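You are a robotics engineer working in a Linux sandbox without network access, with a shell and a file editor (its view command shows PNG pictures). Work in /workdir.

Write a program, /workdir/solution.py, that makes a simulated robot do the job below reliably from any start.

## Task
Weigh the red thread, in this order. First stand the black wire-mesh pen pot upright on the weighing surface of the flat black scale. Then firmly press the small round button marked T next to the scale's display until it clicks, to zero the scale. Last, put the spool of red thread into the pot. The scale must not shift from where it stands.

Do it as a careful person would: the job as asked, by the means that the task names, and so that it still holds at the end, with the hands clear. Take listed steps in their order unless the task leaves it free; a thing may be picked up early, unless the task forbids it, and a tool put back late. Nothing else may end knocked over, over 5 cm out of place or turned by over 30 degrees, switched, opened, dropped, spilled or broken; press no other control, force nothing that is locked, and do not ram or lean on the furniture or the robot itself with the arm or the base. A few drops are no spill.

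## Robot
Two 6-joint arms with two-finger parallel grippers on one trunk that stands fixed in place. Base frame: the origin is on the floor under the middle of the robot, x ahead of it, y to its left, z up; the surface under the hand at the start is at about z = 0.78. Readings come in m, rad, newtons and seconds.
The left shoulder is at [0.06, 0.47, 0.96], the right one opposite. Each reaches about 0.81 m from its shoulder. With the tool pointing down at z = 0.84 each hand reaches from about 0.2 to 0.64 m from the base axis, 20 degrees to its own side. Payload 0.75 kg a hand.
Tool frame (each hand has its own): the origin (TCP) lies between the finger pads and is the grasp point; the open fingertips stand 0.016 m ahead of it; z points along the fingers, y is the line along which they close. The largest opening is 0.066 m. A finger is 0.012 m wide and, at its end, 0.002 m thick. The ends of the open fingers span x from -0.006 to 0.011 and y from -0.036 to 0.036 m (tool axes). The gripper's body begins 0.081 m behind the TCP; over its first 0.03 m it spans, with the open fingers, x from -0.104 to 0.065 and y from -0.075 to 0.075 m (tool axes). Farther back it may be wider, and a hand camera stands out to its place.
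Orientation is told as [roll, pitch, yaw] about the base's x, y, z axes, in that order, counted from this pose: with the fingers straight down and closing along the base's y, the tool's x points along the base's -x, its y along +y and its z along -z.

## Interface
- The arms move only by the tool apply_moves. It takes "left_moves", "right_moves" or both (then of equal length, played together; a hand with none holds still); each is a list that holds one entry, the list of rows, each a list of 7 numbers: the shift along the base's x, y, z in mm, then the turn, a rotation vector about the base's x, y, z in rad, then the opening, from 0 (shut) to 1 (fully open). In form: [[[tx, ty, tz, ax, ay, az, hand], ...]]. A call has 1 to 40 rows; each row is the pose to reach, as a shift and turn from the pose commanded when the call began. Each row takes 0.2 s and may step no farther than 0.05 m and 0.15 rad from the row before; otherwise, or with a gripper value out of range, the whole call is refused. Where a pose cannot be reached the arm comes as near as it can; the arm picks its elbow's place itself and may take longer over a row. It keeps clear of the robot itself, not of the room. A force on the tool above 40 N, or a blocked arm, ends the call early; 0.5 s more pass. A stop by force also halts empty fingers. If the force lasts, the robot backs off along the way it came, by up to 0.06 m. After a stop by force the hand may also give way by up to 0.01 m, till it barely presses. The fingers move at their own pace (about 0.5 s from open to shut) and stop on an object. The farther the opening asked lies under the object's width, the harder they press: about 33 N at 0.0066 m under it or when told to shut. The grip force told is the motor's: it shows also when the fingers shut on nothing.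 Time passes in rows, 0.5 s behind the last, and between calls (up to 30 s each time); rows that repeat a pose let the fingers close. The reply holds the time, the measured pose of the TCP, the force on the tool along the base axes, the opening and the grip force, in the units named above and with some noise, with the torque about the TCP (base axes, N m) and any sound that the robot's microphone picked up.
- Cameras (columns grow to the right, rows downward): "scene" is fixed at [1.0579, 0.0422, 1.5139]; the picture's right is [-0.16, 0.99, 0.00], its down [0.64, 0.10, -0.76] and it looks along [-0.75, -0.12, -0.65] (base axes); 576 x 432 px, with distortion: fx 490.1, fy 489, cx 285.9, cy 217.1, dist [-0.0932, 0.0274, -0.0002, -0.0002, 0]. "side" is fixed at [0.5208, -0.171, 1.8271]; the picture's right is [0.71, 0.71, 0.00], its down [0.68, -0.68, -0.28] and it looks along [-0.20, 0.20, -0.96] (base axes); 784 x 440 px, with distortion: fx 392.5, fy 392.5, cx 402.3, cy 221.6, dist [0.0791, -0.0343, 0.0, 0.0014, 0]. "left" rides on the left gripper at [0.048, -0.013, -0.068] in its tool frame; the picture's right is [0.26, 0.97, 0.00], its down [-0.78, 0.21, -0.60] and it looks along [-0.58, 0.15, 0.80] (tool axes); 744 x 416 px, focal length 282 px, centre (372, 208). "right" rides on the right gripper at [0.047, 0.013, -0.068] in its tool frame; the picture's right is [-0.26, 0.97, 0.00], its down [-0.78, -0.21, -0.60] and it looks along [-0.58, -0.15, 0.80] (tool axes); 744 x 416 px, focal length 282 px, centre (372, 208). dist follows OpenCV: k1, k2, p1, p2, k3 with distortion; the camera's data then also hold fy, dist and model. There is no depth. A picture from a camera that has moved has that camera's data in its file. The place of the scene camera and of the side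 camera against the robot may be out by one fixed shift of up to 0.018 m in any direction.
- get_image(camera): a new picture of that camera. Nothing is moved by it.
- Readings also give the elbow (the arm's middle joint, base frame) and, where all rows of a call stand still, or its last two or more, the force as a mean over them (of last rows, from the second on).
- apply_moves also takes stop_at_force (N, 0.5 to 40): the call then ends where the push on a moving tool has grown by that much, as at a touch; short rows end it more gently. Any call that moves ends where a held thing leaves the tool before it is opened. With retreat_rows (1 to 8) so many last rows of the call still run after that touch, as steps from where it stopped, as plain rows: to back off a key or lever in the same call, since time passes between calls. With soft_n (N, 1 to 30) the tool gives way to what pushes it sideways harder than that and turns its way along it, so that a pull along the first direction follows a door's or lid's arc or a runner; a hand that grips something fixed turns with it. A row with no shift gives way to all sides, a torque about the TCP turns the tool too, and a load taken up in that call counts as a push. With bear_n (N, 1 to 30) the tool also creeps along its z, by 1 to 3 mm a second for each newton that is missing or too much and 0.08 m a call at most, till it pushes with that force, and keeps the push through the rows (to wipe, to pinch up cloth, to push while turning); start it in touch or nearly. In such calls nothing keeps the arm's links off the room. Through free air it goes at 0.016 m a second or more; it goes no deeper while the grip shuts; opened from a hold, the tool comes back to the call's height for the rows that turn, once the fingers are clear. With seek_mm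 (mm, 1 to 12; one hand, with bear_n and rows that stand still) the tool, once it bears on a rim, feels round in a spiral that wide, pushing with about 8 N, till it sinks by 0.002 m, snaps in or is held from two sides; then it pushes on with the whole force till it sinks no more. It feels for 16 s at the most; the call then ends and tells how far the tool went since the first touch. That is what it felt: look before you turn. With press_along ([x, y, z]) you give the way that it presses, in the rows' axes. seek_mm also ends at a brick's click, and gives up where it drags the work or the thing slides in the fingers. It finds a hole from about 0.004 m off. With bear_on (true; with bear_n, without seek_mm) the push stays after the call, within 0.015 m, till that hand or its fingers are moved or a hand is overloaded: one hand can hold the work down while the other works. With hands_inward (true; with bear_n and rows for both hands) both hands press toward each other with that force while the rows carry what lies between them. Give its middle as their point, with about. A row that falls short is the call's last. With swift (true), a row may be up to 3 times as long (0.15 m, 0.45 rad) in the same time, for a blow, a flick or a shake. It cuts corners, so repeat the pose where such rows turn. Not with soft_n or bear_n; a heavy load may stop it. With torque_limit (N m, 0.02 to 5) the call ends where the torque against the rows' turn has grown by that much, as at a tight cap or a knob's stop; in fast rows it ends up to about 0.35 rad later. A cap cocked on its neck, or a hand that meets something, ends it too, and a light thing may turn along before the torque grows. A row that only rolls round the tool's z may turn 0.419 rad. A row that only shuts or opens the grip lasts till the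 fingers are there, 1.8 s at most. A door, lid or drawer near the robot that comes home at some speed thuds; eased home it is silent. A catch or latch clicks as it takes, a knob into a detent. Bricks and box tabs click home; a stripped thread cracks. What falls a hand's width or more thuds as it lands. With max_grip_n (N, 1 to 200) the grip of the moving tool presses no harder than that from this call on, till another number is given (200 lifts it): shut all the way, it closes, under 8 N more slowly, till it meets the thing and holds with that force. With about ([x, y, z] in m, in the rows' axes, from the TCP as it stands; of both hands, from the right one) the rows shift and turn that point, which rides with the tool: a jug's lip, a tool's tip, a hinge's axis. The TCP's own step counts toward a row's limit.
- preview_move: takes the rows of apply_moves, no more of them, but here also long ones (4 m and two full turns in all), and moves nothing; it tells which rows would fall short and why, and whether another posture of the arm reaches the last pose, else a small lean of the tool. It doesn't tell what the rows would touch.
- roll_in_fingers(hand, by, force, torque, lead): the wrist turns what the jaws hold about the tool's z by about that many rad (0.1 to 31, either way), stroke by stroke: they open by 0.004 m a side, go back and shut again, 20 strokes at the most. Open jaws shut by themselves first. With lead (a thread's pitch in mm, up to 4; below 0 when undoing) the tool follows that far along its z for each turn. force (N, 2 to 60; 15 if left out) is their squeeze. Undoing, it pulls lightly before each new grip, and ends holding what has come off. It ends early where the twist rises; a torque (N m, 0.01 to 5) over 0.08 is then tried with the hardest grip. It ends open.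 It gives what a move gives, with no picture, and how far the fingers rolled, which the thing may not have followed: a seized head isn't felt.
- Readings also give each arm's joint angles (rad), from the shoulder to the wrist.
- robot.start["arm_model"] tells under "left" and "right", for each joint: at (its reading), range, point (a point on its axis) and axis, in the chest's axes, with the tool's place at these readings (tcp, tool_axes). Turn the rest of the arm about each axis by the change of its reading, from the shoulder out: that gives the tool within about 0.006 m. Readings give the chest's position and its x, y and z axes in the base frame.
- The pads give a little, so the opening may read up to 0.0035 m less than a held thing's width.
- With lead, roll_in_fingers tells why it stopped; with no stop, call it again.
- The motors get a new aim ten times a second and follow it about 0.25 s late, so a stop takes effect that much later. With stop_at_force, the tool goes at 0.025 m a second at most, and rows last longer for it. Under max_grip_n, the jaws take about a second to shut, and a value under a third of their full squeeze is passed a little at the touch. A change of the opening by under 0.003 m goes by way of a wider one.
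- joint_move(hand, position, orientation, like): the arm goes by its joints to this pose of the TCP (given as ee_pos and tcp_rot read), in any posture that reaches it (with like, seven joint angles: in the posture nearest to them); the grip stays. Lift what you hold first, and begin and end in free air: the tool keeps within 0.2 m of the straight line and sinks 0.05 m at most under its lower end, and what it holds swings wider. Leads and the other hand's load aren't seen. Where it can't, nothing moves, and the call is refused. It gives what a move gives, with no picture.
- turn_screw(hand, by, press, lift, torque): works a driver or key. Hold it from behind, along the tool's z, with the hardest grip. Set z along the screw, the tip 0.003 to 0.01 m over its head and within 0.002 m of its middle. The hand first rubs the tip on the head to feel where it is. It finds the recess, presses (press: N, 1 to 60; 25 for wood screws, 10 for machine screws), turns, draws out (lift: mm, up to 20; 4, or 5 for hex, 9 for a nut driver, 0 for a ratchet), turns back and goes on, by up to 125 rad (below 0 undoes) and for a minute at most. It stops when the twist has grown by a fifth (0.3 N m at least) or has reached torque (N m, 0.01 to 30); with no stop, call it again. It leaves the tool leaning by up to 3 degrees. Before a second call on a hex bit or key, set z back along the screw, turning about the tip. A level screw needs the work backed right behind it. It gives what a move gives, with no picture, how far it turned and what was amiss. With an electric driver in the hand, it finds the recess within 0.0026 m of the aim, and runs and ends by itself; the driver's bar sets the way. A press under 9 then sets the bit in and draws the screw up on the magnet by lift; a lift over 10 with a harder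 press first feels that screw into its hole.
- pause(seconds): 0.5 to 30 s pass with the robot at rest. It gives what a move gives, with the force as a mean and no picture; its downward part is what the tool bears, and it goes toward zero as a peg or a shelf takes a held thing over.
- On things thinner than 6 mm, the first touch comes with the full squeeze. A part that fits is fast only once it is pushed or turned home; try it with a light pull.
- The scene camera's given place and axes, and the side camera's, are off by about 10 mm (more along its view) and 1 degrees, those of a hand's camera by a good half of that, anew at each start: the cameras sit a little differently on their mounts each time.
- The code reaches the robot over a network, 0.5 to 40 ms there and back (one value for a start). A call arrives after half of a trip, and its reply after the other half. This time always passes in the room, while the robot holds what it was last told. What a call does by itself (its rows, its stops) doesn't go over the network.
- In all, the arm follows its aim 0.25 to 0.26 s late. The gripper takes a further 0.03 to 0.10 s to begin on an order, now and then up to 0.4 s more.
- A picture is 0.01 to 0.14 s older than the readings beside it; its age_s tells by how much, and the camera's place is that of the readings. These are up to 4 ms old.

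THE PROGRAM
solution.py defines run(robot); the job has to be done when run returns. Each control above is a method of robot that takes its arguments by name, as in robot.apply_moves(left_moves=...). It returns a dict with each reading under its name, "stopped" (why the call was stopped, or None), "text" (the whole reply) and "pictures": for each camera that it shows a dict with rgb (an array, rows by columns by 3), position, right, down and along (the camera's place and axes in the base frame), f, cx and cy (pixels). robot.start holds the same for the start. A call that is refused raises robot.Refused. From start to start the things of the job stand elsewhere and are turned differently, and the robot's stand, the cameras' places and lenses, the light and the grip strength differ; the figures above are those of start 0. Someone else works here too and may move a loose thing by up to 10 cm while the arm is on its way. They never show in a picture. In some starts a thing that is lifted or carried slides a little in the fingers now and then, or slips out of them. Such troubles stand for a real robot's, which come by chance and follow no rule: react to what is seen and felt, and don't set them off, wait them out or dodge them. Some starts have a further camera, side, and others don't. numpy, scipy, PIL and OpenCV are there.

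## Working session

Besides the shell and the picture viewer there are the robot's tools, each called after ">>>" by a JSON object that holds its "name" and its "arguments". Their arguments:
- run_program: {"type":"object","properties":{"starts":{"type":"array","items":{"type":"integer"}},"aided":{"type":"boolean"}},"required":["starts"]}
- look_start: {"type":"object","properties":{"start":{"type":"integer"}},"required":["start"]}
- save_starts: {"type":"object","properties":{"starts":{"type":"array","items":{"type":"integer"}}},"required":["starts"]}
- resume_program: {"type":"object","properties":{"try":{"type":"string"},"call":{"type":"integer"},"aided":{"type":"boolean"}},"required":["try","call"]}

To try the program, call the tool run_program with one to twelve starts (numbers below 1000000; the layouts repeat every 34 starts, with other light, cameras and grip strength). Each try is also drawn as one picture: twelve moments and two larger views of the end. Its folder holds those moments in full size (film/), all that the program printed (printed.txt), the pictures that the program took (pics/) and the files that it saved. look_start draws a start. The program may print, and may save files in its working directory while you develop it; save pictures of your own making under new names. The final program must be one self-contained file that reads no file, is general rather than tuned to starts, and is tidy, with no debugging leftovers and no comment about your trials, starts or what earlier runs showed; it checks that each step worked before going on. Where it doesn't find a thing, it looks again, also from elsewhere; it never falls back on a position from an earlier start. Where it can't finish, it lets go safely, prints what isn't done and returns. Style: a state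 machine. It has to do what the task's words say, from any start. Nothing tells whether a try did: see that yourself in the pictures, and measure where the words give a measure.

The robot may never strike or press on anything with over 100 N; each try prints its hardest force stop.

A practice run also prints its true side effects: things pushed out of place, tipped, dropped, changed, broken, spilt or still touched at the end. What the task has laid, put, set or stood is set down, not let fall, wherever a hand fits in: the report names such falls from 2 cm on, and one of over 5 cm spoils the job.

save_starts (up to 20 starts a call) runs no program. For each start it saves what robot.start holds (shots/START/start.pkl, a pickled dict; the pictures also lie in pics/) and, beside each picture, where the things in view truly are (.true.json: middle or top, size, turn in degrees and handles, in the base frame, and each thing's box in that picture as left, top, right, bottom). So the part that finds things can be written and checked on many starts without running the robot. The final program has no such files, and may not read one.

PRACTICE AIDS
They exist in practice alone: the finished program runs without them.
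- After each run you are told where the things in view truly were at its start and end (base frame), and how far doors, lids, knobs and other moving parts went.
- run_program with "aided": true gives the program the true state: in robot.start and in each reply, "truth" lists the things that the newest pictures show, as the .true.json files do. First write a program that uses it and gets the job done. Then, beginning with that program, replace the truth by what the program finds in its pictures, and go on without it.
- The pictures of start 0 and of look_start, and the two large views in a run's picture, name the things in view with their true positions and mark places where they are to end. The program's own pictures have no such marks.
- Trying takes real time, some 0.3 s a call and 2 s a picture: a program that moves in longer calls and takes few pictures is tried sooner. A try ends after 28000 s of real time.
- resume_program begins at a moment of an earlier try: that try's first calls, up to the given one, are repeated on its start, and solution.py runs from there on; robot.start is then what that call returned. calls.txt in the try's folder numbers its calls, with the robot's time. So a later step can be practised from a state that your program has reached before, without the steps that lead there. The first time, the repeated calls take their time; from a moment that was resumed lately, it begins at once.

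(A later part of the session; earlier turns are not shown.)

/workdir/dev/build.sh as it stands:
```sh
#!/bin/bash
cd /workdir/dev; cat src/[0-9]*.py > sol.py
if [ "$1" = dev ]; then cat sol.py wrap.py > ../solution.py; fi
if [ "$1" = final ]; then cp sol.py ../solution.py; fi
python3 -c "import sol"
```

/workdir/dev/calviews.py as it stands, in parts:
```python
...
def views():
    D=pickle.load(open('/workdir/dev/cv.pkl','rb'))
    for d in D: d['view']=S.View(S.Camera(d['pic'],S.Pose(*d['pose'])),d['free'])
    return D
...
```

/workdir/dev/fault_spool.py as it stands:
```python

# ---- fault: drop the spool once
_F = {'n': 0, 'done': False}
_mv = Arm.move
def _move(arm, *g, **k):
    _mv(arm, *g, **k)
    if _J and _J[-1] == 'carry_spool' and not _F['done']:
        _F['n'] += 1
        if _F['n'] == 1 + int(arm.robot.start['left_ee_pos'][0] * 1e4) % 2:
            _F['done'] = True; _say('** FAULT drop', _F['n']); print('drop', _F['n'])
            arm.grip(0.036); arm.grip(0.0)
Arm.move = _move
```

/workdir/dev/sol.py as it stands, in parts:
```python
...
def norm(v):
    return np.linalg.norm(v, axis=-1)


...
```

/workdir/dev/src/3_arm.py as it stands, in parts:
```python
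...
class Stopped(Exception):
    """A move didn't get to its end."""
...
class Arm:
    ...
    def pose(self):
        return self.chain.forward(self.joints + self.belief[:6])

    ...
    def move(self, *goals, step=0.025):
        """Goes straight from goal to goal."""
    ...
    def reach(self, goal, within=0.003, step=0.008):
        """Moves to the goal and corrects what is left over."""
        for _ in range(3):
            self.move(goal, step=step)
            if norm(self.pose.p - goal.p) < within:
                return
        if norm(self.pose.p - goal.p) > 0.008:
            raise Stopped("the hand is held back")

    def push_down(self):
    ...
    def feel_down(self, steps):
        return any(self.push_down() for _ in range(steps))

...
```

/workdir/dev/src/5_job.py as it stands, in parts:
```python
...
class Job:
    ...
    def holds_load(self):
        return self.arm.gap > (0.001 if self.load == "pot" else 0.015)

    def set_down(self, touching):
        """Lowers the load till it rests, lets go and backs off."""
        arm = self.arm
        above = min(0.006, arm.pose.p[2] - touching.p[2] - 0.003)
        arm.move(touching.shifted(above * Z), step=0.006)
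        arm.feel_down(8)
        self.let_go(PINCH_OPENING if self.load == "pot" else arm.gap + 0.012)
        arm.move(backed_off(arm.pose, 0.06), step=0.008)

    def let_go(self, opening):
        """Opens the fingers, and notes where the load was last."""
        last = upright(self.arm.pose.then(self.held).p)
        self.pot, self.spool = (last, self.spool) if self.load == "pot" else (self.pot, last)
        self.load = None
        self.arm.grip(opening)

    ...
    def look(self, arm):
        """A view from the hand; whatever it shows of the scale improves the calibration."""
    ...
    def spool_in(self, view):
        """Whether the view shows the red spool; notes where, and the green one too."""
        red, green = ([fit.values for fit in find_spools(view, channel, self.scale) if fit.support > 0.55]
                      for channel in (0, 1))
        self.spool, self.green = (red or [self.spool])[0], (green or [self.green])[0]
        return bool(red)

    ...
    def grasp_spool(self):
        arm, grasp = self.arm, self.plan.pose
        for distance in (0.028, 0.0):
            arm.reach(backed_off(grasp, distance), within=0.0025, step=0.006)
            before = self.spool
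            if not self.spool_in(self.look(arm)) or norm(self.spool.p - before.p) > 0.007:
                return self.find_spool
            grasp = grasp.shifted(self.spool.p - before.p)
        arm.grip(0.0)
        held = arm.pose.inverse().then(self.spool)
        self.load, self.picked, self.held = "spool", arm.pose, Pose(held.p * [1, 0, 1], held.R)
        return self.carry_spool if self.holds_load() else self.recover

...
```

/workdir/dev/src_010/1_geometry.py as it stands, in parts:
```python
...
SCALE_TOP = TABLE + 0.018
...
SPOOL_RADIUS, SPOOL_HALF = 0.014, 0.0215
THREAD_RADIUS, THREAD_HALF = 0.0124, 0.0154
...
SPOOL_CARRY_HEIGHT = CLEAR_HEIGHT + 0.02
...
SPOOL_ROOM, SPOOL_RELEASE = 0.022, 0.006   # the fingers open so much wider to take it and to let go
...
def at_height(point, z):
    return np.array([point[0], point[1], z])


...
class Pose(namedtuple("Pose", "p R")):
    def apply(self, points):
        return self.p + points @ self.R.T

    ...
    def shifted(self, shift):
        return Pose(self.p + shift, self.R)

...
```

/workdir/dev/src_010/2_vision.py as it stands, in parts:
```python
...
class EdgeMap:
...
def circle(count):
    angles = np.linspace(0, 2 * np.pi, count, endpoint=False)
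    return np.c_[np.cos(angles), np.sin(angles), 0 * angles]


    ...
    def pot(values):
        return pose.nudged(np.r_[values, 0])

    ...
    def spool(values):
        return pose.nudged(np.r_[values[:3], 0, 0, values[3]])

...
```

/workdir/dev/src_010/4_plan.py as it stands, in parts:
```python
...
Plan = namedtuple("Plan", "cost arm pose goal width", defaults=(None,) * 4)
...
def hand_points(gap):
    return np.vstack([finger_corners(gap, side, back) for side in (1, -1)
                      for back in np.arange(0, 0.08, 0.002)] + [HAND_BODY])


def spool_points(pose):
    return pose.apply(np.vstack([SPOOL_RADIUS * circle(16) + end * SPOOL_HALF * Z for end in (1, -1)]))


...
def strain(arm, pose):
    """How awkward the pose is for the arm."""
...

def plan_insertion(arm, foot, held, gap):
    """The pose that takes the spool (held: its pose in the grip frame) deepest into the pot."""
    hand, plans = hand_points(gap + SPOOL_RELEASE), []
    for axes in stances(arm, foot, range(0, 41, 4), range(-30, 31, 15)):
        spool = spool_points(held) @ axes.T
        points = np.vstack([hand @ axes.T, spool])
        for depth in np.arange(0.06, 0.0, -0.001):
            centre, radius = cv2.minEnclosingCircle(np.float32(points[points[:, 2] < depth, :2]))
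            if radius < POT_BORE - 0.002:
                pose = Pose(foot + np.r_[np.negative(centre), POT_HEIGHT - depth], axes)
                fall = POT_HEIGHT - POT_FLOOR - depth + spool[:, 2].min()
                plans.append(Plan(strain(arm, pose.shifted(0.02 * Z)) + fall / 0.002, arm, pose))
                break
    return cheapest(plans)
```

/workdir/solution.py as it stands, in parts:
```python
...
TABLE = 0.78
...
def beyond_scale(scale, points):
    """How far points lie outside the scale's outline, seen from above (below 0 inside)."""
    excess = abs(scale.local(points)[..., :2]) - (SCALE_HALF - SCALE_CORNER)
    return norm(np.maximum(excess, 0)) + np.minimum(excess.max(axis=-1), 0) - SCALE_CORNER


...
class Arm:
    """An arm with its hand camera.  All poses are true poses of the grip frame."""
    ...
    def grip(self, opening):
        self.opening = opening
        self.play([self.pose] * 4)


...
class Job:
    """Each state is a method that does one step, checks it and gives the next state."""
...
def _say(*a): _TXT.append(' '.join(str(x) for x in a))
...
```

```bash
cd /workdir/runs; awk '/FAULT/{f=1} f' 013_start17/trace.txt | grep -v "scale 0\|scale 1\|find_spools 1" | cut -c1-240 | sed -n 8,95p
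```

```text
== find_pot #92 cpu 39 pen[435.0, -50.0, 847.0]/t0 red[478.0, -317.0, 794.0]/t90
  #93 r n6 d[-76.7, 20.1, 25.9] g1.00  F [10.69, 12.68, -0.5] gap 0.0657  at [343.6, -124.8, 973.7] err [1.6, -1.6, 0.1] w0.417
  look 28 #94 pen[435.0, -50.0, 847.0]/t0 red[478.0, -317.0, 794.0]/t90
   find_pot  ([436.4, -47.6, 795.7], 'tilt 0.3') 0.92/0.48
   find_pot  ([434.9, -49.1, 796.9], 'tilt 0.2') 0.95/0.48
   shows_red_in False
== find_spool #94 cpu 40 pen[435.0, -50.0, 847.0]/t0 red[478.0, -317.0, 794.0]/t90
  #95 r n7 d[-28.1, -83.7, -48.2] g1.00  F [9.54, 10.89, -0.19] gap 0.0657  at [311.0, -207.9, 931.3] err [-1.0, 1.6, 0.3] w0.324
  look 29 #96 pen[435.0, -50.0, 847.0]/t0 red[478.0, -317.0, 794.0]/t90
   find_spools 0 ([481.5, -315.7, 790.6], 'tilt 90.0') 0.98/16.34
== approach_spool #96 cpu 40 pen[435.0, -50.0, 847.0]/t0 red[478.0, -317.0, 794.0]/t90
  #97 r n23 d[144.0, -55.5, -2.4] g0.76  F [-13.13, -9.79, -2.86] gap 0.0498  at [452.1, -265.9, 933.4] err [0.5, -0.5, 2.4] w0.476
  #98 r n10 d[14.6, -28.2, -94.3] g0.76  F [1.79, 1.89, 6.03] gap 0.0498  at [468.4, -293.4, 843.1] err [0.5, -0.5, 0.1] w0.449
  look 30 #99 pen[435.0, -50.0, 847.0]/t0 red[478.0, -317.0, 794.0]/t90
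   find_spools 0 ([477.5, -313.3, 793.9], 'tilt 90.0') 0.98/25.79
== grasp_spool #99 cpu 44 pen[435.0, -50.0, 847.0]/t0 red[478.0, -317.0, 794.0]/t90
  #100 r n7 d[1.4, -6.1, -27.0] g0.76  F [2.26, 1.9, 5.89] gap 0.0498  at [469.5, -298.5, 815.5] err [-0.2, 1.3, -0.7] w0.444
  look 31 #101 pen[435.0, -50.0, 847.0]/t0 red[478.0, -317.0, 794.0]/t90
   find_spools 0 ([477.3, -312.3, 794.2], 'tilt 90.0') 0.97/29.25
  #102 r n7 d[5.0, -8.4, -25.3] g0.76  F [0.62, 1.22, 5.83] gap 0.0498  at [473.7, -308.0, 789.1] err [-0.6, -0.8, -1.2] w0.441
  look 32 #103 pen[435.0, -50.0, 847.0]/t0 red[478.0, -317.0, 794.0]/t90
   find_spools 0 ([476.1, -311.9, 793.9], 'tilt 90.0') 0.95/34.72
  #104 r n5 d[0.0, 0.0, 0.0] g0.00  F [-0.92, 0.64, 4.61] gap 0.015  at [474.0, -309.6, 788.7]
== recover #104 cpu 45 pen[435.0, -50.0, 847.0]/t0 red[475.0, -314.0, 795.0]/t89
  #105 r n5 d[0.0, 0.0, 0.0] g0.00  F [-1.61, 0.38, 4.58] gap 0.015  at [474.0, -309.6, 788.7]
  #106 r n5 d[0.0, 0.0, 0.0] g0.33  F [1.44, 1.83, 4.65] gap 0.0223  at [473.9, -309.4, 788.4]
== find_pot #106 cpu 45 pen[435.0, -50.0, 847.0]/t0 red[473.0, -315.0, 794.0]/t90
  #107 r n13 d[-25.2, 47.8, 163.1] g0.33  F [1.37, 0.12, -8.94] gap 0.0223  at [448.7, -262.2, 932.2] err [-0.3, 2.3, 1.2] w0.478
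  #108 r n25 d[-112.2, 141.3, 36.6] g1.00  F [1.35, 1.05, -6.3] gap 0.0661  at [340.6, -120.3, 973.2] err [1.3, 0.4, -0.5] w0.418
  look 33 #109 pen[435.0, -50.0, 847.0]/t0 red[472.0, -315.0, 794.0]/t90
   find_pot  ([436.7, -47.1, 796.7], 'tilt 0.5') 0.95/0.48
   find_pot  ([435.1, -48.4, 797.8], 'tilt 0.1') 0.95/0.48
   shows_red_in False
== find_spool #109 cpu 46 pen[435.0, -50.0, 847.0]/t0 red[472.0, -315.0, 794.0]/t90
  #110 r n11 d[17.2, -214.5, -54.0] g1.00  F [12.46, 6.94, 0.22] gap 0.0661  at [357.3, -333.0, 931.4] err [-0.2, -1.5, 0.4] w0.295
  look 34 #111 pen[435.0, -50.0, 847.0]/t0 red[472.0, -315.0, 794.0]/t90
   find_spools 0 ([474.7, -313.5, 790.8], 'tilt 90.0') 0.98/14.63
== approach_spool #111 cpu 46 pen[435.0, -50.0, 847.0]/t0 red[472.0, -315.0, 794.0]/t90
  #112 r n19 d[91.5, 71.3, -0.5] g0.76  F [-13.06, -9.99, -2.56] gap 0.0501  at [444.8, -262.3, 932.3] err [-0.2, 0.9, 1.3] w0.472
  #113 r n10 d[15.2, -29.6, -93.0] g0.76  F [1.7, 2.06, 6.13] gap 0.0501  at [460.7, -291.9, 843.0] err [-0.5, -1.3, -0.2] w0.445
  look 35 #114 pen[435.0, -50.0, 847.0]/t0 red[472.0, -315.0, 794.0]/t90
   find_spools 0 ([471.1, -311.7, 793.3], 'tilt 90.0') 0.97/25.84
== grasp_spool #114 cpu 50 pen[435.0, -50.0, 847.0]/t0 red[472.0, -315.0, 794.0]/t90
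  #115 r n7 d[2.8, -6.0, -27.4] g0.76  F [0.73, 1.7, 5.56] gap 0.0501  at [463.9, -298.1, 814.8] err [0.4, 0.1, -0.9] w0.441
  look 36 #116 pen[435.0, -50.0, 847.0]/t0 red[472.0, -315.0, 794.0]/t90
   find_spools 0 ([470.9, -311.3, 793.7], 'tilt 90.0') 0.96/29.65
  #117 r n7 d[4.1, -7.7, -25.1] g0.76  F [1.97, 2.36, 5.65] gap 0.0501  at [467.5, -305.4, 790.5] err [-0.4, 0.7, 0.8] w0.437
  look 37 #118 pen[435.0, -50.0, 847.0]/t0 red[472.0, -315.0, 794.0]/t90
   find_spools 0 ([470.3, -310.9, 793.7], 'tilt 90.0') 0.94/34.15
  #119 r n5 d[0.0, 0.0, 0.0] g0.00  F [-6.97, -3.18, 5.36] gap 0.0241  at [468.0, -306.1, 790.3]
== carry_spool #119 cpu 51 pen[435.0, -50.0, 847.0]/t0 red[472.0, -316.0, 794.0]/t90
  #120 r n13 d[0.1, -0.3, 181.0] g0.00  F [0.74, 0.83, -8.61] gap 0.024  at [468.0, -305.2, 949.9] err [-0.0, 0.8, -1.1] w0.477
  #121 r n23 d[-54.3, 165.3, -3.5] g0.00  F [-10.47, -10.5, -2.01] gap 0.0237  at [415.2, -143.8, 963.5] err [-0.7, 0.3, 1.0] w0.443
  look 38 #122 pen[435.0, -50.0, 847.0]/t0 red[421.0, -138.0, 968.0]/t85
   fit_held_spool  ([419.1, -140.5, 967.4], 'tilt 95.2') 0.67/1.00
   find_pot  ([440.4, -36.5, 786.7], 'tilt 1.0') 0.94/0.27
   find_pot  ([433.9, -51.4, 797.9], 'tilt 0.1') 0.98/0.23
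== put_spool_in #122 cpu 52 pen[435.0, -50.0, 847.0]/t0 red[421.0, -138.0, 968.0]/t85
  #123 r n10 d[26.1, 110.0, -11.6] g0.00  F [-17.36, -20.7, -6.15] gap 0.0156  at [440.0, -35.3, 949.3] err [-0.8, -0.8, -1.7] w0.589
  #124 r n11 d[1.1, -0.1, -70.9] g0.00  F [-7.77, -8.59, 5.61] gap 0.0155  at [440.8, -31.7, 888.7] err [-0.0, 2.8, 5.7] w0.570
  #125 r n3 d[1.4, -5.6, -6.0] g0.00  F [0.09, 2.75, 10.92] gap 0.0156  at [440.8, -33.7, 886.7] err [0.0, 0.9, 3.7] w0.570
  #126 r n3 d[2.3, 1.1, 0.4] g0.00  F [-9.5, -8.85, 7.37] gap 0.0156  at [442.1, -33.9, 887.5] err [1.3, 0.6, 4.5] w0.571
  #127 r n7 d[-3.0, -0.5, -28.4] g0.00  F [12.3, 15.79, 24.85] gap 0.0158  at [446.2, -28.4, 880.2] err [5.4, 6.1, 17.2] w0.567
  #128 r n6 d[-5.8, -6.8, -17.6] g0.00  F [-7.15, -6.18, 25.19] gap 0.0158  at [442.4, -32.8, 878.7] err [1.6, 1.8, 15.7] w0.567
  #129 r n6 d[-0.4, -0.4, -15.6] g0.00  F [-2.89, -1.81, 28.32] gap 0.0  at [437.2, -39.7, 836.7] err [-3.6, -5.2, -26.3] w0.565
== recover #129 cpu 53 pen[439.0, -35.0, 852.0]/t9 red[454.0, -16.0, 845.0]/t8
  #130 r n5 d[0.0, 0.0, 0.0] g0.00  F [-3.72, -2.18, 16.87] gap 0.0 {'stopped': 'stopped in row 1 (right hand): the held thing left the tool; the commanded pose is now the measured one'}
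== recover #130 cpu 53 pen[439.0, -35.0, 852.0]/t9 red[454.0, -16.0, 845.0]/t8
  #131 r n5 d[0.0, 0.0, 0.0] g0.00  F [-6.69, -7.19, -1.88] gap 0.0  at [437.0, -39.4, 837.3]
  #132 r n5 d[0.0, 0.0, 0.0] g0.33  F [-1.59, -1.95, -0.76] gap 0.0  at [437.5, -39.4, 837.6]
== find_pot #132 cpu 53 pen[440.0, -35.0, 852.0]/t9 red[456.0, -22.0, 832.0]/t8
  #133 r n9 d[-6.8, -9.7, 108.2] g0.33  F [0.65, 1.73, -9.58] gap 0.0  at [431.4, -47.4, 923.3] err [-0.7, -1.3, -7.7] w0.578
  #134 r n7 d[-94.4, -66.7, 32.7] g1.00  F [10.36, 12.4, -0.78] gap 0.0  at [342.7, -109.4, 974.2] err [-0.8, 0.0, 0.6] w0.428
  look 39 #135 pen[341.0, -108.0, 989.0]/t28 red[362.0, -90.0, 977.0]/t28
   find_pot  ([392.2, 54.5, 779.4], 'tilt 0.3') 0.17/0.66
   find_pot  ([416.1, 5.0, 797.7], 'tilt 0.2') 0.47/0.31
  #136 r n6 d[16.5, -25.7, 55.1] g1.00  F [-10.47, -11.07, -7.97] gap 0.0  at [355.3, -137.3, 1042.7] err [0.9, -0.7, 2.2] w0.491
  look 40 #137 pen[354.0, -134.0, 1057.0]/t18 red[368.0, -114.0, 1041.0]/t18
   find_pot  ([403.0, 43.4, 780.4], 'tilt 0.3') 0.42/0.39
   find_pot  ([400.5, 25.9, 797.7], 'tilt 0.3') 0.40/0.36
  #138 r n9 d[-28.3, 55.5, -95.5] g1.00  F [0.17, 0.22, 4.8] gap 0.0  at [331.0, -81.0, 949.4] err [-1.8, 1.2, -0.9] w0.419
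  look 41 #139 pen[330.0, -81.0, 964.0]/t33 red[355.0, -68.0, 954.0]/t33
   find_pot  ([439.5, 20.3, 780.0], 'tilt 0.1') 0.40/0.35
   find_pot  ([416.4, -3.9, 798.6], 'tilt 0.1') 0.44/0.28
  #140 r n22 d[-63.1, -463.9, 110.2] g1.00  F [-8.05, 3.18, -9.78] gap 0.0  at [261.3, -541.2, 1060.5] err [1.3, -1.2, 0.5] w0.382
   find_pot  ([270.0, -104.2, 793.5], 'tilt 13.2') 0.16/0.96
   find_pot  ([245.6, 68.7, 781.1], 'tilt 2.0') 0.15/0.71
  #143 r n17 d[-66.5, 365.1, -74.4] g1.00  F [-4.11, -10.57, -5.23] gap 0.0  at [196.8, -182.3, 983.8] err [-0.1, 1.2, 0.4] w0.337
```

```bash
cd /workdir/dev; cat show.py; python3 show.py 013_start17 31 32 37 38; awk '/FAULT/{f=1} f' ../runs/013_start10/trace.txt | grep -v "scale 0\|scale 1\|find_spools 1" | cut -c1-200 | sed -n 14,48p
```

```text
"""show.py run idx... : pictures of a run's log with the fits drawn"""
import sys
from common import *
import sol as S
def draw(e,plain=False):
    im=gam(e['pic']['rgb'],.65).copy()
    for name,v,cam in ([] if plain else e.get('fits',[])):
        c=S.Camera(e['pic'],S.Pose(*cam)); P=S.Pose(*v)
        ed=S.thread_edges(P,c.pose.p) if 'spool' in name else S.pot_edges(P,c.pose.p)
        for p in c.project(ed.points[ed.expected]):
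            if abs(p).max()<2000: cv2.circle(im,(int(p[0]),int(p[1])),1,(0,255,0),-1)
    return im
if __name__=='__main__':
    out=[];lab=[];L=None
    for a in sys.argv[1:]:
        if 'start' in a: L=pickle.load(open(glob.glob(f'/workdir/runs/{a}')[-1]+'/log.pkl','rb')); run=a.split('start')[1]; continue
        i=int(a); out.append(draw(L[i])); lab.append(f"{run}:{i} {L[i]['state']}")
    sheet(out,3 if len(out)>4 else 2,'/workdir/view/a.png',(620,347) if len(out)>4 else (744,416),lab)
== find_spool #77 cpu 34 pen[394.0, -85.0, 847.0]/t0 red[407.0, -314.0, 794.0]/t90
  #78 r n6 d[-15.6, -67.9, -51.5] g1.00  F [7.6, 11.35, 0.4] gap 0.0662  at [272.0, -229.2, 937.6] err [2.5, 0.9, 0.6] w0.309
  look 25 #79 pen[394.0, -85.0, 847.0]/t0 red[407.0, -314.0, 794.0]/t90
   find_spools 0 ([409.3, -316.1, 788.5], 'tilt 90.0') 0.97/17.89
== approach_spool #79 cpu 35 pen[394.0, -85.0, 847.0]/t0 red[407.0, -314.0, 794.0]/t90
  #80 r n11 d[105.9, -196.1, -10.0] g0.76  F [-10.47, 3.16, -1.55] gap 0.0501  at [373.1, -421.9, 930.3] err [0.1, -3.4, -0.7] w0.317
  #81 r n13 d[22.3, 66.6, -98.8] g0.76  F [-10.28, -1.96, 4.51] gap 0.0501  at [394.3, -353.6, 833.3] err [-1.5, 0.6, -0.4] w0.300
  look 26 #82 pen[394.0, -85.0, 847.0]/t0 red[407.0, -314.0, 794.0]/t90
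   find_spools 0 ([404.5, -319.1, 794.3], 'tilt 90.0') 0.88/26.43
== grasp_spool #82 cpu 39 pen[394.0, -85.0, 847.0]/t0 red[407.0, -314.0, 794.0]/t90
  #83 r n7 d[-1.1, 12.8, -22.1] g0.76  F [0.94, -1.52, 6.32] gap 0.0501  at [397.9, -339.0, 814.2] err [0.9, 0.9, 0.9] w0.300
  look 27 #84 pen[394.0, -85.0, 847.0]/t0 red[407.0, -314.0, 794.0]/t90
   find_spools 0 ([403.9, -319.4, 794.4], 'tilt 90.0') 0.73/29.98
  #85 r n7 d[10.2, 13.9, -20.6] g0.76  F [-9.91, -2.45, 5.21] gap 0.0501  at [403.1, -324.8, 790.1] err [1.2, 0.3, -0.3] w0.303
  look 28 #86 pen[394.0, -85.0, 847.0]/t0 red[407.0, -314.0, 794.0]/t90
   find_spools 0 ([404.5, -319.4, 794.0], 'tilt 90.0') 0.34/30.83
== find_spool #86 cpu 40 pen[394.0, -85.0, 847.0]/t0 red[407.0, -314.0, 794.0]/t90
  #87 r n14 d[-37.6, -91.6, 149.4] g0.76  F [1.67, 1.39, -9.69] gap 0.0501  at [366.9, -417.8, 933.4] err [0.4, -0.1, 2.4] w0.312
  #88 r n13 d[-60.8, 100.0, 4.9] g1.00  F [-8.6, -6.04, -4.4] gap 0.0658  at [306.1, -326.8, 942.7] err [-1.0, 2.8, -3.0] w0.300
  look 29 #89 pen[394.0, -85.0, 847.0]/t0 red[407.0, -314.0, 794.0]/t90
   find_spools 0 ([405.4, -315.0, 791.1], 'tilt 90.0') 0.98/15.31
== approach_spool #89 cpu 41 pen[394.0, -85.0, 847.0]/t0 red[407.0, -314.0, 794.0]/t90
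  #90 r n13 d[64.3, -99.9, -11.2] g0.76  F [-10.7, 3.79, -1.56] gap 0.0501  at [371.2, -418.2, 933.8] err [2.5, -2.9, 2.8] w0.315
  #91 r n12 d[17.5, 64.2, -101.7] g0.76  F [-0.56, -1.57, 5.8] gap 0.0501  at [389.6, -352.5, 833.2] err [-1.9, 0.5, -3.0] w0.293
  look 30 #92 pen[394.0, -85.0, 847.0]/t0 red[407.0, -314.0, 794.0]/t90
   find_spools 0 ([402.5, -318.9, 794.1], 'tilt 90.0') 0.89/26.45
== grasp_spool #92 cpu 45 pen[394.0, -85.0, 847.0]/t0 red[407.0, -314.0, 794.0]/t90
  #93 r n7 d[10.6, 12.6, -17.4] g0.76  F [-10.33, -2.54, 5.5] gap 0.0501  at [395.6, -339.7, 813.8] err [0.7, -0.1, 0.7] w0.297
  look 31 #94 pen[394.0, -85.0, 847.0]/t0 red[407.0, -314.0, 794.0]/t90
   find_spools 0 ([402.3, -319.8, 793.9], 'tilt 90.0') 0.79/31.41
   find_spools 0 ([402.3, -319.8, 793.9], 'tilt 90.0') 0.72/29.19
  #95 r n7 d[4.8, 13.9, -24.1] g0.76  F [-9.85, -2.32, 5.96] gap 0.0501  at [400.8, -325.2, 790.9] err [0.5, 0.3, 1.0] w0.302
  look 32 #96 pen[394.0, -85.0, 847.0]/t0 red[407.0, -314.0, 794.0]/t90
   find_spools 0 ([402.1, -319.6, 794.0], 'tilt 90.0') 0.37/31.19
== find_spool #96 cpu 46 pen[394.0, -85.0, 847.0]/t0 red[407.0, -314.0, 794.0]/t90
```

View /workdir/view/a.png

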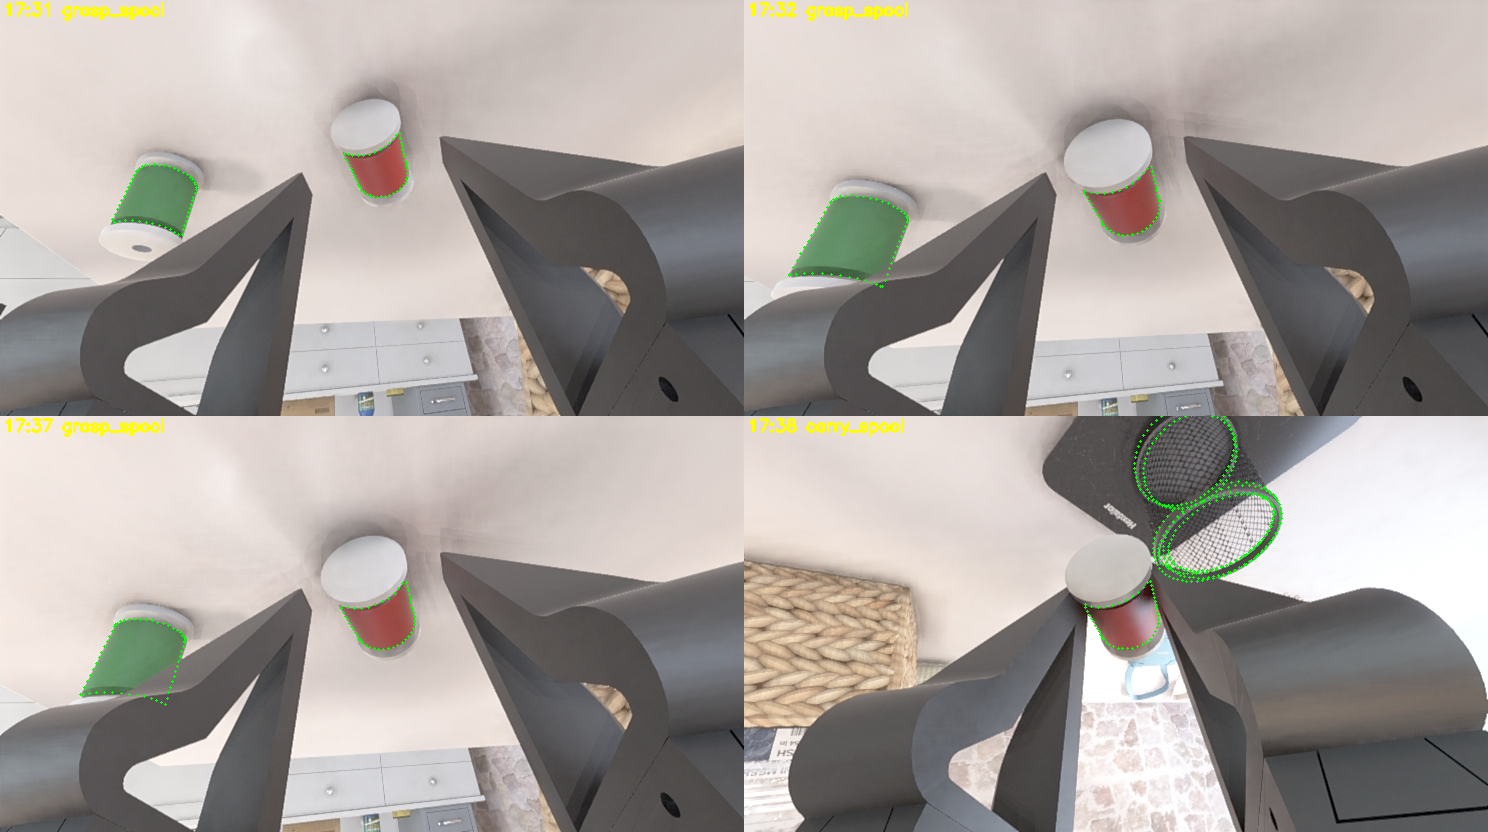

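```bash
cd /workdir/dev; python3 - <<'E'
import glob,re,collections,numpy as np
D=collections.defaultdict(list)
for f in sorted(glob.glob('../runs/0[01][0378]_*/trace.txt')):
    if '003_' in f or '000_' in f: continue
    st=None;k=0
    for l in open(f):
        if l.startswith('=='): st=l.split()[1];k=0
        m=re.search(r'err \[(.*?)\] w([\d.]+)',l)
        if m and st in('grasp_pot','grasp_spool','put_spool_in','zero_scale','stand_pot'):
            e=np.array(eval(m.group(1))); k+=1
            D[st].append((np.linalg.norm(e),e.tolist(),f[8:19],k,m.group(2)))
for st,v in D.items():
    v.sort(reverse=True); print(st,len(v),np.percentile([x[0] for x in v],[50,90,99]).round(1))
    for x in v[:9]: print('   %.1f'%x[0],*x[1:])
E
for s in 6 7 11 18; do awk '/== put_spool_in/{f=1} /== check/{f=0} f' ../runs/013_start$s/trace.txt | cut -c1-170; done
```

```text
grasp_pot 96 [1.6 3.  4.2]
   4.5 [0.4, 3.8, 2.3] 007_start0/ 2 0.518
   4.2 [-1.3, 1.9, -3.5] 010_start13 3 0.413
   3.9 [-1.8, -2.2, -2.7] 013_start7/ 1 0.495
   3.5 [1.5, -2.7, 1.6] 010_start13 2 0.417
   3.3 [0.2, -1.7, -2.8] 013_start3/ 2 0.523
   3.2 [-0.6, 2.4, 2.1] 013_start3/ 1 0.525
   3.2 [-3.0, 1.1, -0.4] 008_start8/ 2 0.537
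   3.2 [-0.1, 2.7, -1.7] 008_start12 1 0.406
   3.1 [1.3, -0.3, 2.8] 010_start13 4 0.415
stand_pot 131 [2.1 5.1 8.5]
   459.9 [151.2, -434.2, 9.6] 008_start18 4 0.604
   8.6 [-1.1, -3.0, 8.0] 010_start13 2 0.559
   8.1 [-4.1, -4.5, -5.3] 010_start18 2 0.409
   7.2 [-5.0, -1.7, -4.9] 007_start23 3 0.440
   7.1 [-1.9, 1.9, -6.6] 010_start22 3 0.464
   6.8 [1.4, -4.1, 5.3] 008_start26 1 0.560
   6.2 [-1.0, -1.5, -5.9] 008_start8/ 3 0.420
   5.8 [-1.4, 2.3, -5.1] 008_start26 2 0.557
   5.8 [2.1, 0.8, 5.3] 007_start2/ 3 0.535
zero_scale 186 [ 2.   9.3 12.8]
   460.3 [151.5, -434.5, 9.6] 008_start18 1 0.604
   13.1 [-3.3, -4.4, -11.9] 008_start17 5 0.418
   12.7 [-4.0, -1.0, -12.0] 013_start11 5 0.301
   12.7 [-2.6, -3.8, -11.8] 010_start16 6 0.388
   11.7 [-2.1, -1.9, -11.4] 013_start7/ 5 0.365
   11.4 [-2.9, -1.2, -11.0] 007_start9/ 5 0.340
   11.3 [-4.6, -1.3, -10.2] 007_start1/ 5 0.394
   11.0 [-1.3, -2.0, -10.7] 008_start11 5 0.323
   10.9 [-4.2, -0.3, -10.1] 008_start20 5 0.414
grasp_spool 108 [1.6 2.8 3.6]
   3.7 [2.6, -0.2, 2.6] 013_start10 3 0.302
   3.6 [-2.1, 0.4, -2.9] 013_start10 4 0.299
   3.6 [1.9, -1.7, 2.5] 013_start10 1 0.296
   3.6 [2.9, 1.0, 1.8] 013_start10 1 0.299
   3.2 [-2.6, -0.7, -1.8] 008_start17 2 0.414
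   3.1 [2.7, 0.1, 1.5] 013_start10 1 0.298
   3.0 [-0.6, -2.6, -1.4] 007_start0/ 1 0.404
   3.0 [2.4, -0.2, 1.8] 013_start10 1 0.297
   3.0 [0.6, -0.8, -2.8] 013_start10 3 0.302
put_spool_in 122 [ 2.1  4.8 18.4]
   27.0 [-3.6, -5.2, -26.3] 013_start17 7 0.565
   19.0 [5.4, 6.1, 17.2] 013_start17 5 0.567
   15.9 [1.6, 1.8, 15.7] 013_start17 6 0.567
   13.4 [-6.4, -2.3, -11.6] 008_start13 6 0.507
   6.4 [1.0, 0.9, 6.3] 008_start20 4 0.566
   6.4 [-0.0, 2.8, 5.7] 013_start17 2 0.570
   6.1 [1.3, 1.5, 5.8] 008_start14 4 0.562
   5.9 [1.1, 0.0, 5.8] 008_start13 3 0.485
   5.7 [-0.2, -2.8, -5.0] 008_start17 8 0.546
== put_spool_in #84 cpu 34 pen[489.0, -250.0, 847.0]/t0 red[441.0, -326.0, 954.0]/t95
  #85 r n9 d[62.2, 87.8, -5.0] g0.00  F [-14.49, -7.1, -3.38] gap 0.0263  at [480.9, -251.5, 952.0] err [0.7, -0.1, 1.0] w0.521
  #86 r n11 d[-1.5, -1.4, -72.3] g0.00  F [1.71, -0.13, 5.16] gap 0.0263  at [479.0, -250.0, 884.0] err [-1.2, 1.5, -0.0] w0.499
  #87 r n7 d[2.9, -4.5, -19.9] g0.00  F [1.99, 1.41, 5.51] gap 0.0263  at [481.3, -252.2, 863.2] err [1.1, -0.8, -0.8] w0.494
  #88 r n5 d[0.0, 0.0, 0.0] g0.49  F [2.68, 1.89, 5.42] gap 0.0323  at [481.6, -253.7, 862.1]
  #89 r n14 d[-2.9, 5.4, 112.4] g0.49  F [1.21, 0.38, -7.46] gap 0.0323  at [480.7, -250.7, 954.2] err [0.5, 0.7, 3.2] w0.520
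== put_spool_in #84 cpu 37 pen[487.0, -147.0, 847.0]/t0 red[430.0, -229.0, 967.0]/t15
  #85 r n10 d[69.2, 93.5, -15.4] g0.00  F [-14.87, -11.54, -4.05] gap 0.0237  at [501.6, -136.1, 949.0] err [-1.4, -0.6, -2.0] w0.523
  #86 r n11 d[2.2, -2.9, -68.6] g0.00  F [2.24, 1.79, 5.9] gap 0.0237  at [504.0, -136.3, 885.9] err [1.0, -0.8, 0.9] w0.503
  #87 r n7 d[-2.0, 2.5, -20.8] g0.00  F [1.81, 0.49, 5.58] gap 0.0237  at [503.5, -135.3, 864.9] err [0.5, 0.1, -0.1] w0.500
  #88 r n5 d[0.0, 0.0, 0.0] g0.45  F [-2.89, -2.15, -0.53] gap 0.0297  at [503.7, -135.6, 865.0]
  #89 r n13 d[-1.2, 0.9, 113.8] g0.45  F [0.12, 0.92, -8.11] gap 0.0297  at [500.4, -134.0, 951.3] err [-2.6, 1.4, 0.3] w0.522
== put_spool_in #85 cpu 36 pen[487.0, -270.0, 847.0]/t0 red[421.0, -349.0, 963.0]/t15
  #86 r n9 d[68.3, 79.3, -11.4] g0.00  F [-16.9, -8.13, -4.5] gap 0.0241  at [493.6, -273.5, 948.5] err [-0.6, -0.9, -2.5] w0.522
  #87 r n11 d[-1.0, -0.6, -70.7] g0.00  F [3.81, 1.63, 5.76] gap 0.0241  at [495.6, -271.2, 883.5] err [1.5, 1.5, 1.5] w0.503
  #88 r n7 d[-0.9, -2.6, -21.5] g0.00  F [3.79, 2.27, 5.77] gap 0.0241  at [494.0, -273.0, 862.0] err [-0.2, -0.3, -0.0] w0.495
  #89 r n5 d[0.0, 0.0, 0.0] g0.46  F [-8.27, -4.03, -1.75] gap 0.0299  at [493.7, -272.7, 862.5]
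  #90 r n14 d[1.5, 0.2, 111.7] g0.46  F [-1.6, -0.01, -9.2] gap 0.0299  at [494.8, -274.1, 951.4] err [0.6, -1.4, 0.4] w0.522
== put_spool_in #88 cpu 35 pen[436.0, -184.0, 847.0]/t0 red[407.0, -269.0, 958.0]/t70
  #89 r n9 d[36.6, 91.6, -6.4] g0.00  F [-12.45, -10.01, -3.74] gap 0.0156  at [435.9, -185.1, 951.4] err [-1.0, 0.3, 0.4] w0.517
  #90 r n12 d[0.2, -2.2, -81.7] g0.00  F [1.44, 1.12, 5.58] gap 0.0156  at [437.1, -184.6, 873.9] err [0.3, 0.8, -0.1] w0.493
  #91 r n6 d[0.3, -1.2, -19.8] g0.00  F [1.52, 1.64, 5.67] gap 0.0156  at [436.9, -186.5, 853.2] err [0.1, -1.0, -0.8] w0.489
  #92 r n5 d[0.0, 0.0, 0.0] g0.33  F [-6.46, -4.0, 3.72] gap 0.0211  at [437.9, -187.0, 853.8]
  #93 r n15 d[-1.3, 3.1, 120.6] g0.33  F [2.19, 1.22, -7.67] gap 0.0218  at [436.8, -185.3, 950.9] err [-0.0, 0.1, -0.1] w0.520
```

```bash
cd /workdir/dev; cat > ed.py <<'E'
def sub(f, a, b):
    f='/workdir/dev/'+{'G':'src/1_geometry.py','V':'src/2_vision.py','A':'src/3_arm.py','P':'src/4_plan.py','J':'src/5_job.py'}.get(f,f)
    s=open(f).read(); assert s.count(a)==1,(a,s.count(a)); open(f,'w').write(s.replace(a,b))
E
python3 - <<'E'
from ed import sub
sub('A','''        """Moves to the goal and corrects what is left over."""
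        for _ in range(3):
            self.move(goal, step=step)
            if norm(self.pose.p - goal.p) < within:
                return
        if norm(self.pose.p - goal.p) > 0.008:
            raise Stopped("the hand is held back")
''','''        """Moves to the goal and corrects what is left over, unless something is in the way."""
        for _ in range(3):
            self.move(goal, step=step)
            if norm(self.pose.p - goal.p) < within:
                return
            if norm(self.pose.p - goal.p) > 0.009:
                raise Stopped("the hand is held back")
''')
sub('P','''def spool_points(pose):
    return pose.apply(np.vstack([SPOOL_RADIUS * circle(16) + end * SPOOL_HALF * Z for end in (1, -1)]))
''','''def spool_points(pose, margin=0.0):
    end = (SPOOL_RADIUS + margin) * circle(16) + (SPOOL_HALF + margin) * Z
    return pose.apply(np.vstack([end, -end]))
''')
sub('P','''def plan_insertion(arm, foot, held, gap):
    """The pose that takes the spool (held: its pose in the grip frame) deepest into the pot."""
    hand, plans = hand_points(gap + SPOOL_RELEASE), []
''','''def plan_insertion(arm, foot, held, gap):
    """The pose that takes the spool (held: its pose in the grip frame) deepest into the pot."""
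    opening = max(gap, 2 * THREAD_RADIUS) + SPOOL_RELEASE
    hand, plans = hand_points(opening), []
''')
sub('P',"spool = spool_points(held) @ axes.T","spool = spool_points(held, 0.004) @ axes.T")
sub('P','''                plans.append(Plan(strain(arm, pose.shifted(0.02 * Z)) + fall / 0.002, arm, pose))
''','''                cost = strain(arm, pose.shifted(0.02 * Z)) + fall / 0.002
                plans.append(Plan(cost, arm, pose, width=opening))
''')
sub('J','0.001 if self.load == "pot" else 0.015','0.001 if self.load == "pot" else 0.008')
sub('J','''            if not self.spool_in(self.look(arm)) or norm(self.spool.p - before.p) > 0.007:
                return self.find_spool
''','''            missing = not self.spool_in(self.look(arm)) and distance > 0
            if missing or norm(self.spool.p - before.p) > 0.007:
                return self.find_spool
''')
sub('J','''        arm = self.arm
        plan = plan_insertion(arm, at_height(self.pot.p, SCALE_TOP), self.held, arm.gap)
        if plan.cost == np.inf:
            return self.put_back
        over = Pose(at_height(plan.pose.p, SPOOL_CARRY_HEIGHT), plan.pose.R)
        arm.move(over, step=0.015)
        arm.reach(plan.pose.shifted(0.02 * Z))
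        arm.reach(plan.pose, step=0.005)
        self.let_go(arm.gap + SPOOL_RELEASE if self.holds_load() else arm.opening)
        arm.move(over, step=0.008)
        return self.check_result
''','''        arm, foot = self.arm, at_height(self.pot.p, SCALE_TOP)
        plan = plan_insertion(arm, foot, self.held, arm.gap)
        if plan.cost < np.inf:
            arm.move(Pose(at_height(plan.pose.p, SPOOL_CARRY_HEIGHT), plan.pose.R), step=0.015)
            self.look(arm)
            if not self.holds_load():
                return self.recover
            plan = plan_insertion(arm, foot, self.held, arm.gap)
        if plan.cost == np.inf:
            return self.put_back
        over = Pose(at_height(plan.pose.p, SPOOL_CARRY_HEIGHT), plan.pose.R)
        arm.move(over, step=0.015)
        arm.reach(plan.pose.shifted(0.02 * Z))
        arm.feel_down(5)
        self.let_go(plan.width)
        arm.move(over, step=0.008)
        return self.check_result
''')
E
./build.sh; cat common.py | head -40; grep -n "pan\b" ../runs/013_start17/printed.txt | head -2
```

```text
import pickle, json, glob, os, numpy as np, cv2
def load(n):
    return pickle.load(open(f'/workdir/shots/{n}/start.pkl','rb'))
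def truth(n):
    out={}
    for f in sorted(glob.glob(f'/workdir/shots/{n}/pics/*.true.json')):
        for t in json.load(open(f))['things']:
            key=(t['name'],tuple(t.get('centre',t.get('top',[]))))
            out[key]=t
    return list(out.values())
def sheet(imgs,cols,path,size=None,labels=None):
    if size is None: size=(imgs[0].shape[1],imgs[0].shape[0])
    rows=(len(imgs)+cols-1)//cols
    S=np.zeros((rows*size[1],cols*size[0],3),np.uint8)
    for i,im in enumerate(imgs):
        if im.ndim==2: im=np.dstack([im]*3)
        k=min(size[0]/im.shape[1],size[1]/im.shape[0])
        im=cv2.resize(im,(int(im.shape[1]*k),int(im.shape[0]*k)),interpolation=cv2.INTER_AREA if k<1 else cv2.INTER_CUBIC)
        if labels: cv2.putText(im,str(labels[i]),(3,15),0,0.55,(255,255,0),2)
        r,c=divmod(i,cols)
        S[r*size[1]:r*size[1]+im.shape[0],c*size[0]:c*size[0]+im.shape[1]]=im
    cv2.imwrite(path,S[...,::-1])
from scipy.spatial.transform import Rotation as Rot
R0=np.diag([-1.,1,-1])
def toolR(rpy): return Rot.from_euler('xyz',rpy).as_matrix()@R0
def camR(p): return np.array([p['right'],p['down'],p['along']]).T
def proj(p,X):
    X=np.atleast_2d(X); q=(X-p['position'])@camR(p)
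    x=q[:,0]/q[:,2]; y=q[:,1]/q[:,2]
    if 'dist' in p:
        k1,k2,p1,p2,k3=p['dist']; r2=x*x+y*y; k=1+k1*r2+k2*r2**2+k3*r2**3
        x,y=x*k+2*p1*x*y+p2*(r2+2*x*x), y*k+p1*(r2+2*y*y)+2*p2*x*y
    return np.c_[p['f']*x+p['cx'],p.get('fy',p['f'])*y+p['cy']]
np.set_printoptions(precision=4,suppress=True,linewidth=180)
def logs(pat):
    return {d.split('start')[-1]:pickle.load(open(d+'/log.pkl','rb')) for d in sorted(glob.glob('/workdir/runs/'+pat))}
def gam(im,g=.7): return (255*(im/255.)**g).astype(np.uint8)
def fk(h,q):
    s=1 if h=='right' else -1; q=np.array(q,float)
    if len(q)==7: q=q[[0,1,3,4,5,6]]
```

```bash
cd /workdir/dev; cat > fault_pot.py <<'E'

# ---- fault: drop the pot once over the scale's edge
_P = {'stop': None, 'done': False, 'armed': False, 'd': 0}
_ps, _pa, _mv2, _ji = pot_stops, Job.pot_at, Arm.move, Job.__init__
def _init(s, robot):
    _ji(s, robot); _P['d'] = [0.028, 0.015, 0.004, -0.008][int(robot.start['right_ee_pos'][0] * 1e4) % 4]
Job.__init__ = _init
def pot_stops(start, goal, scale, obstacles):
    stops = _ps(start, goal, scale, obstacles)
    if not _P['done'] and goal[2] > TABLE + .01:
        way = np.linspace(stops[-2], stops[-1], 200)
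        _P['stop'] = way[abs(beyond_scale(scale, way) - _P['d']).argmin()]
        stops.insert(-1, _P['stop'])
    return stops
def _pot_at(s, place, axes):
    _P['armed'] = place is _P['stop']; return _pa(s, place, axes)
Job.pot_at = _pot_at
def _move2(arm, *g, **k):
    _mv2(arm, *g, **k)
    if _P['armed'] and not _P['done']:
        _P['done'] = True; _say('** FAULT pot', _P['d']); print('pot drop', _P['d'])
        arm.grip(0.016); arm.grip(0.0)
Arm.move = _move2
E
./build.sh dev; cat fault_spool.py fault_pot.py >> ../solution.py
```

```text
(no output)
```

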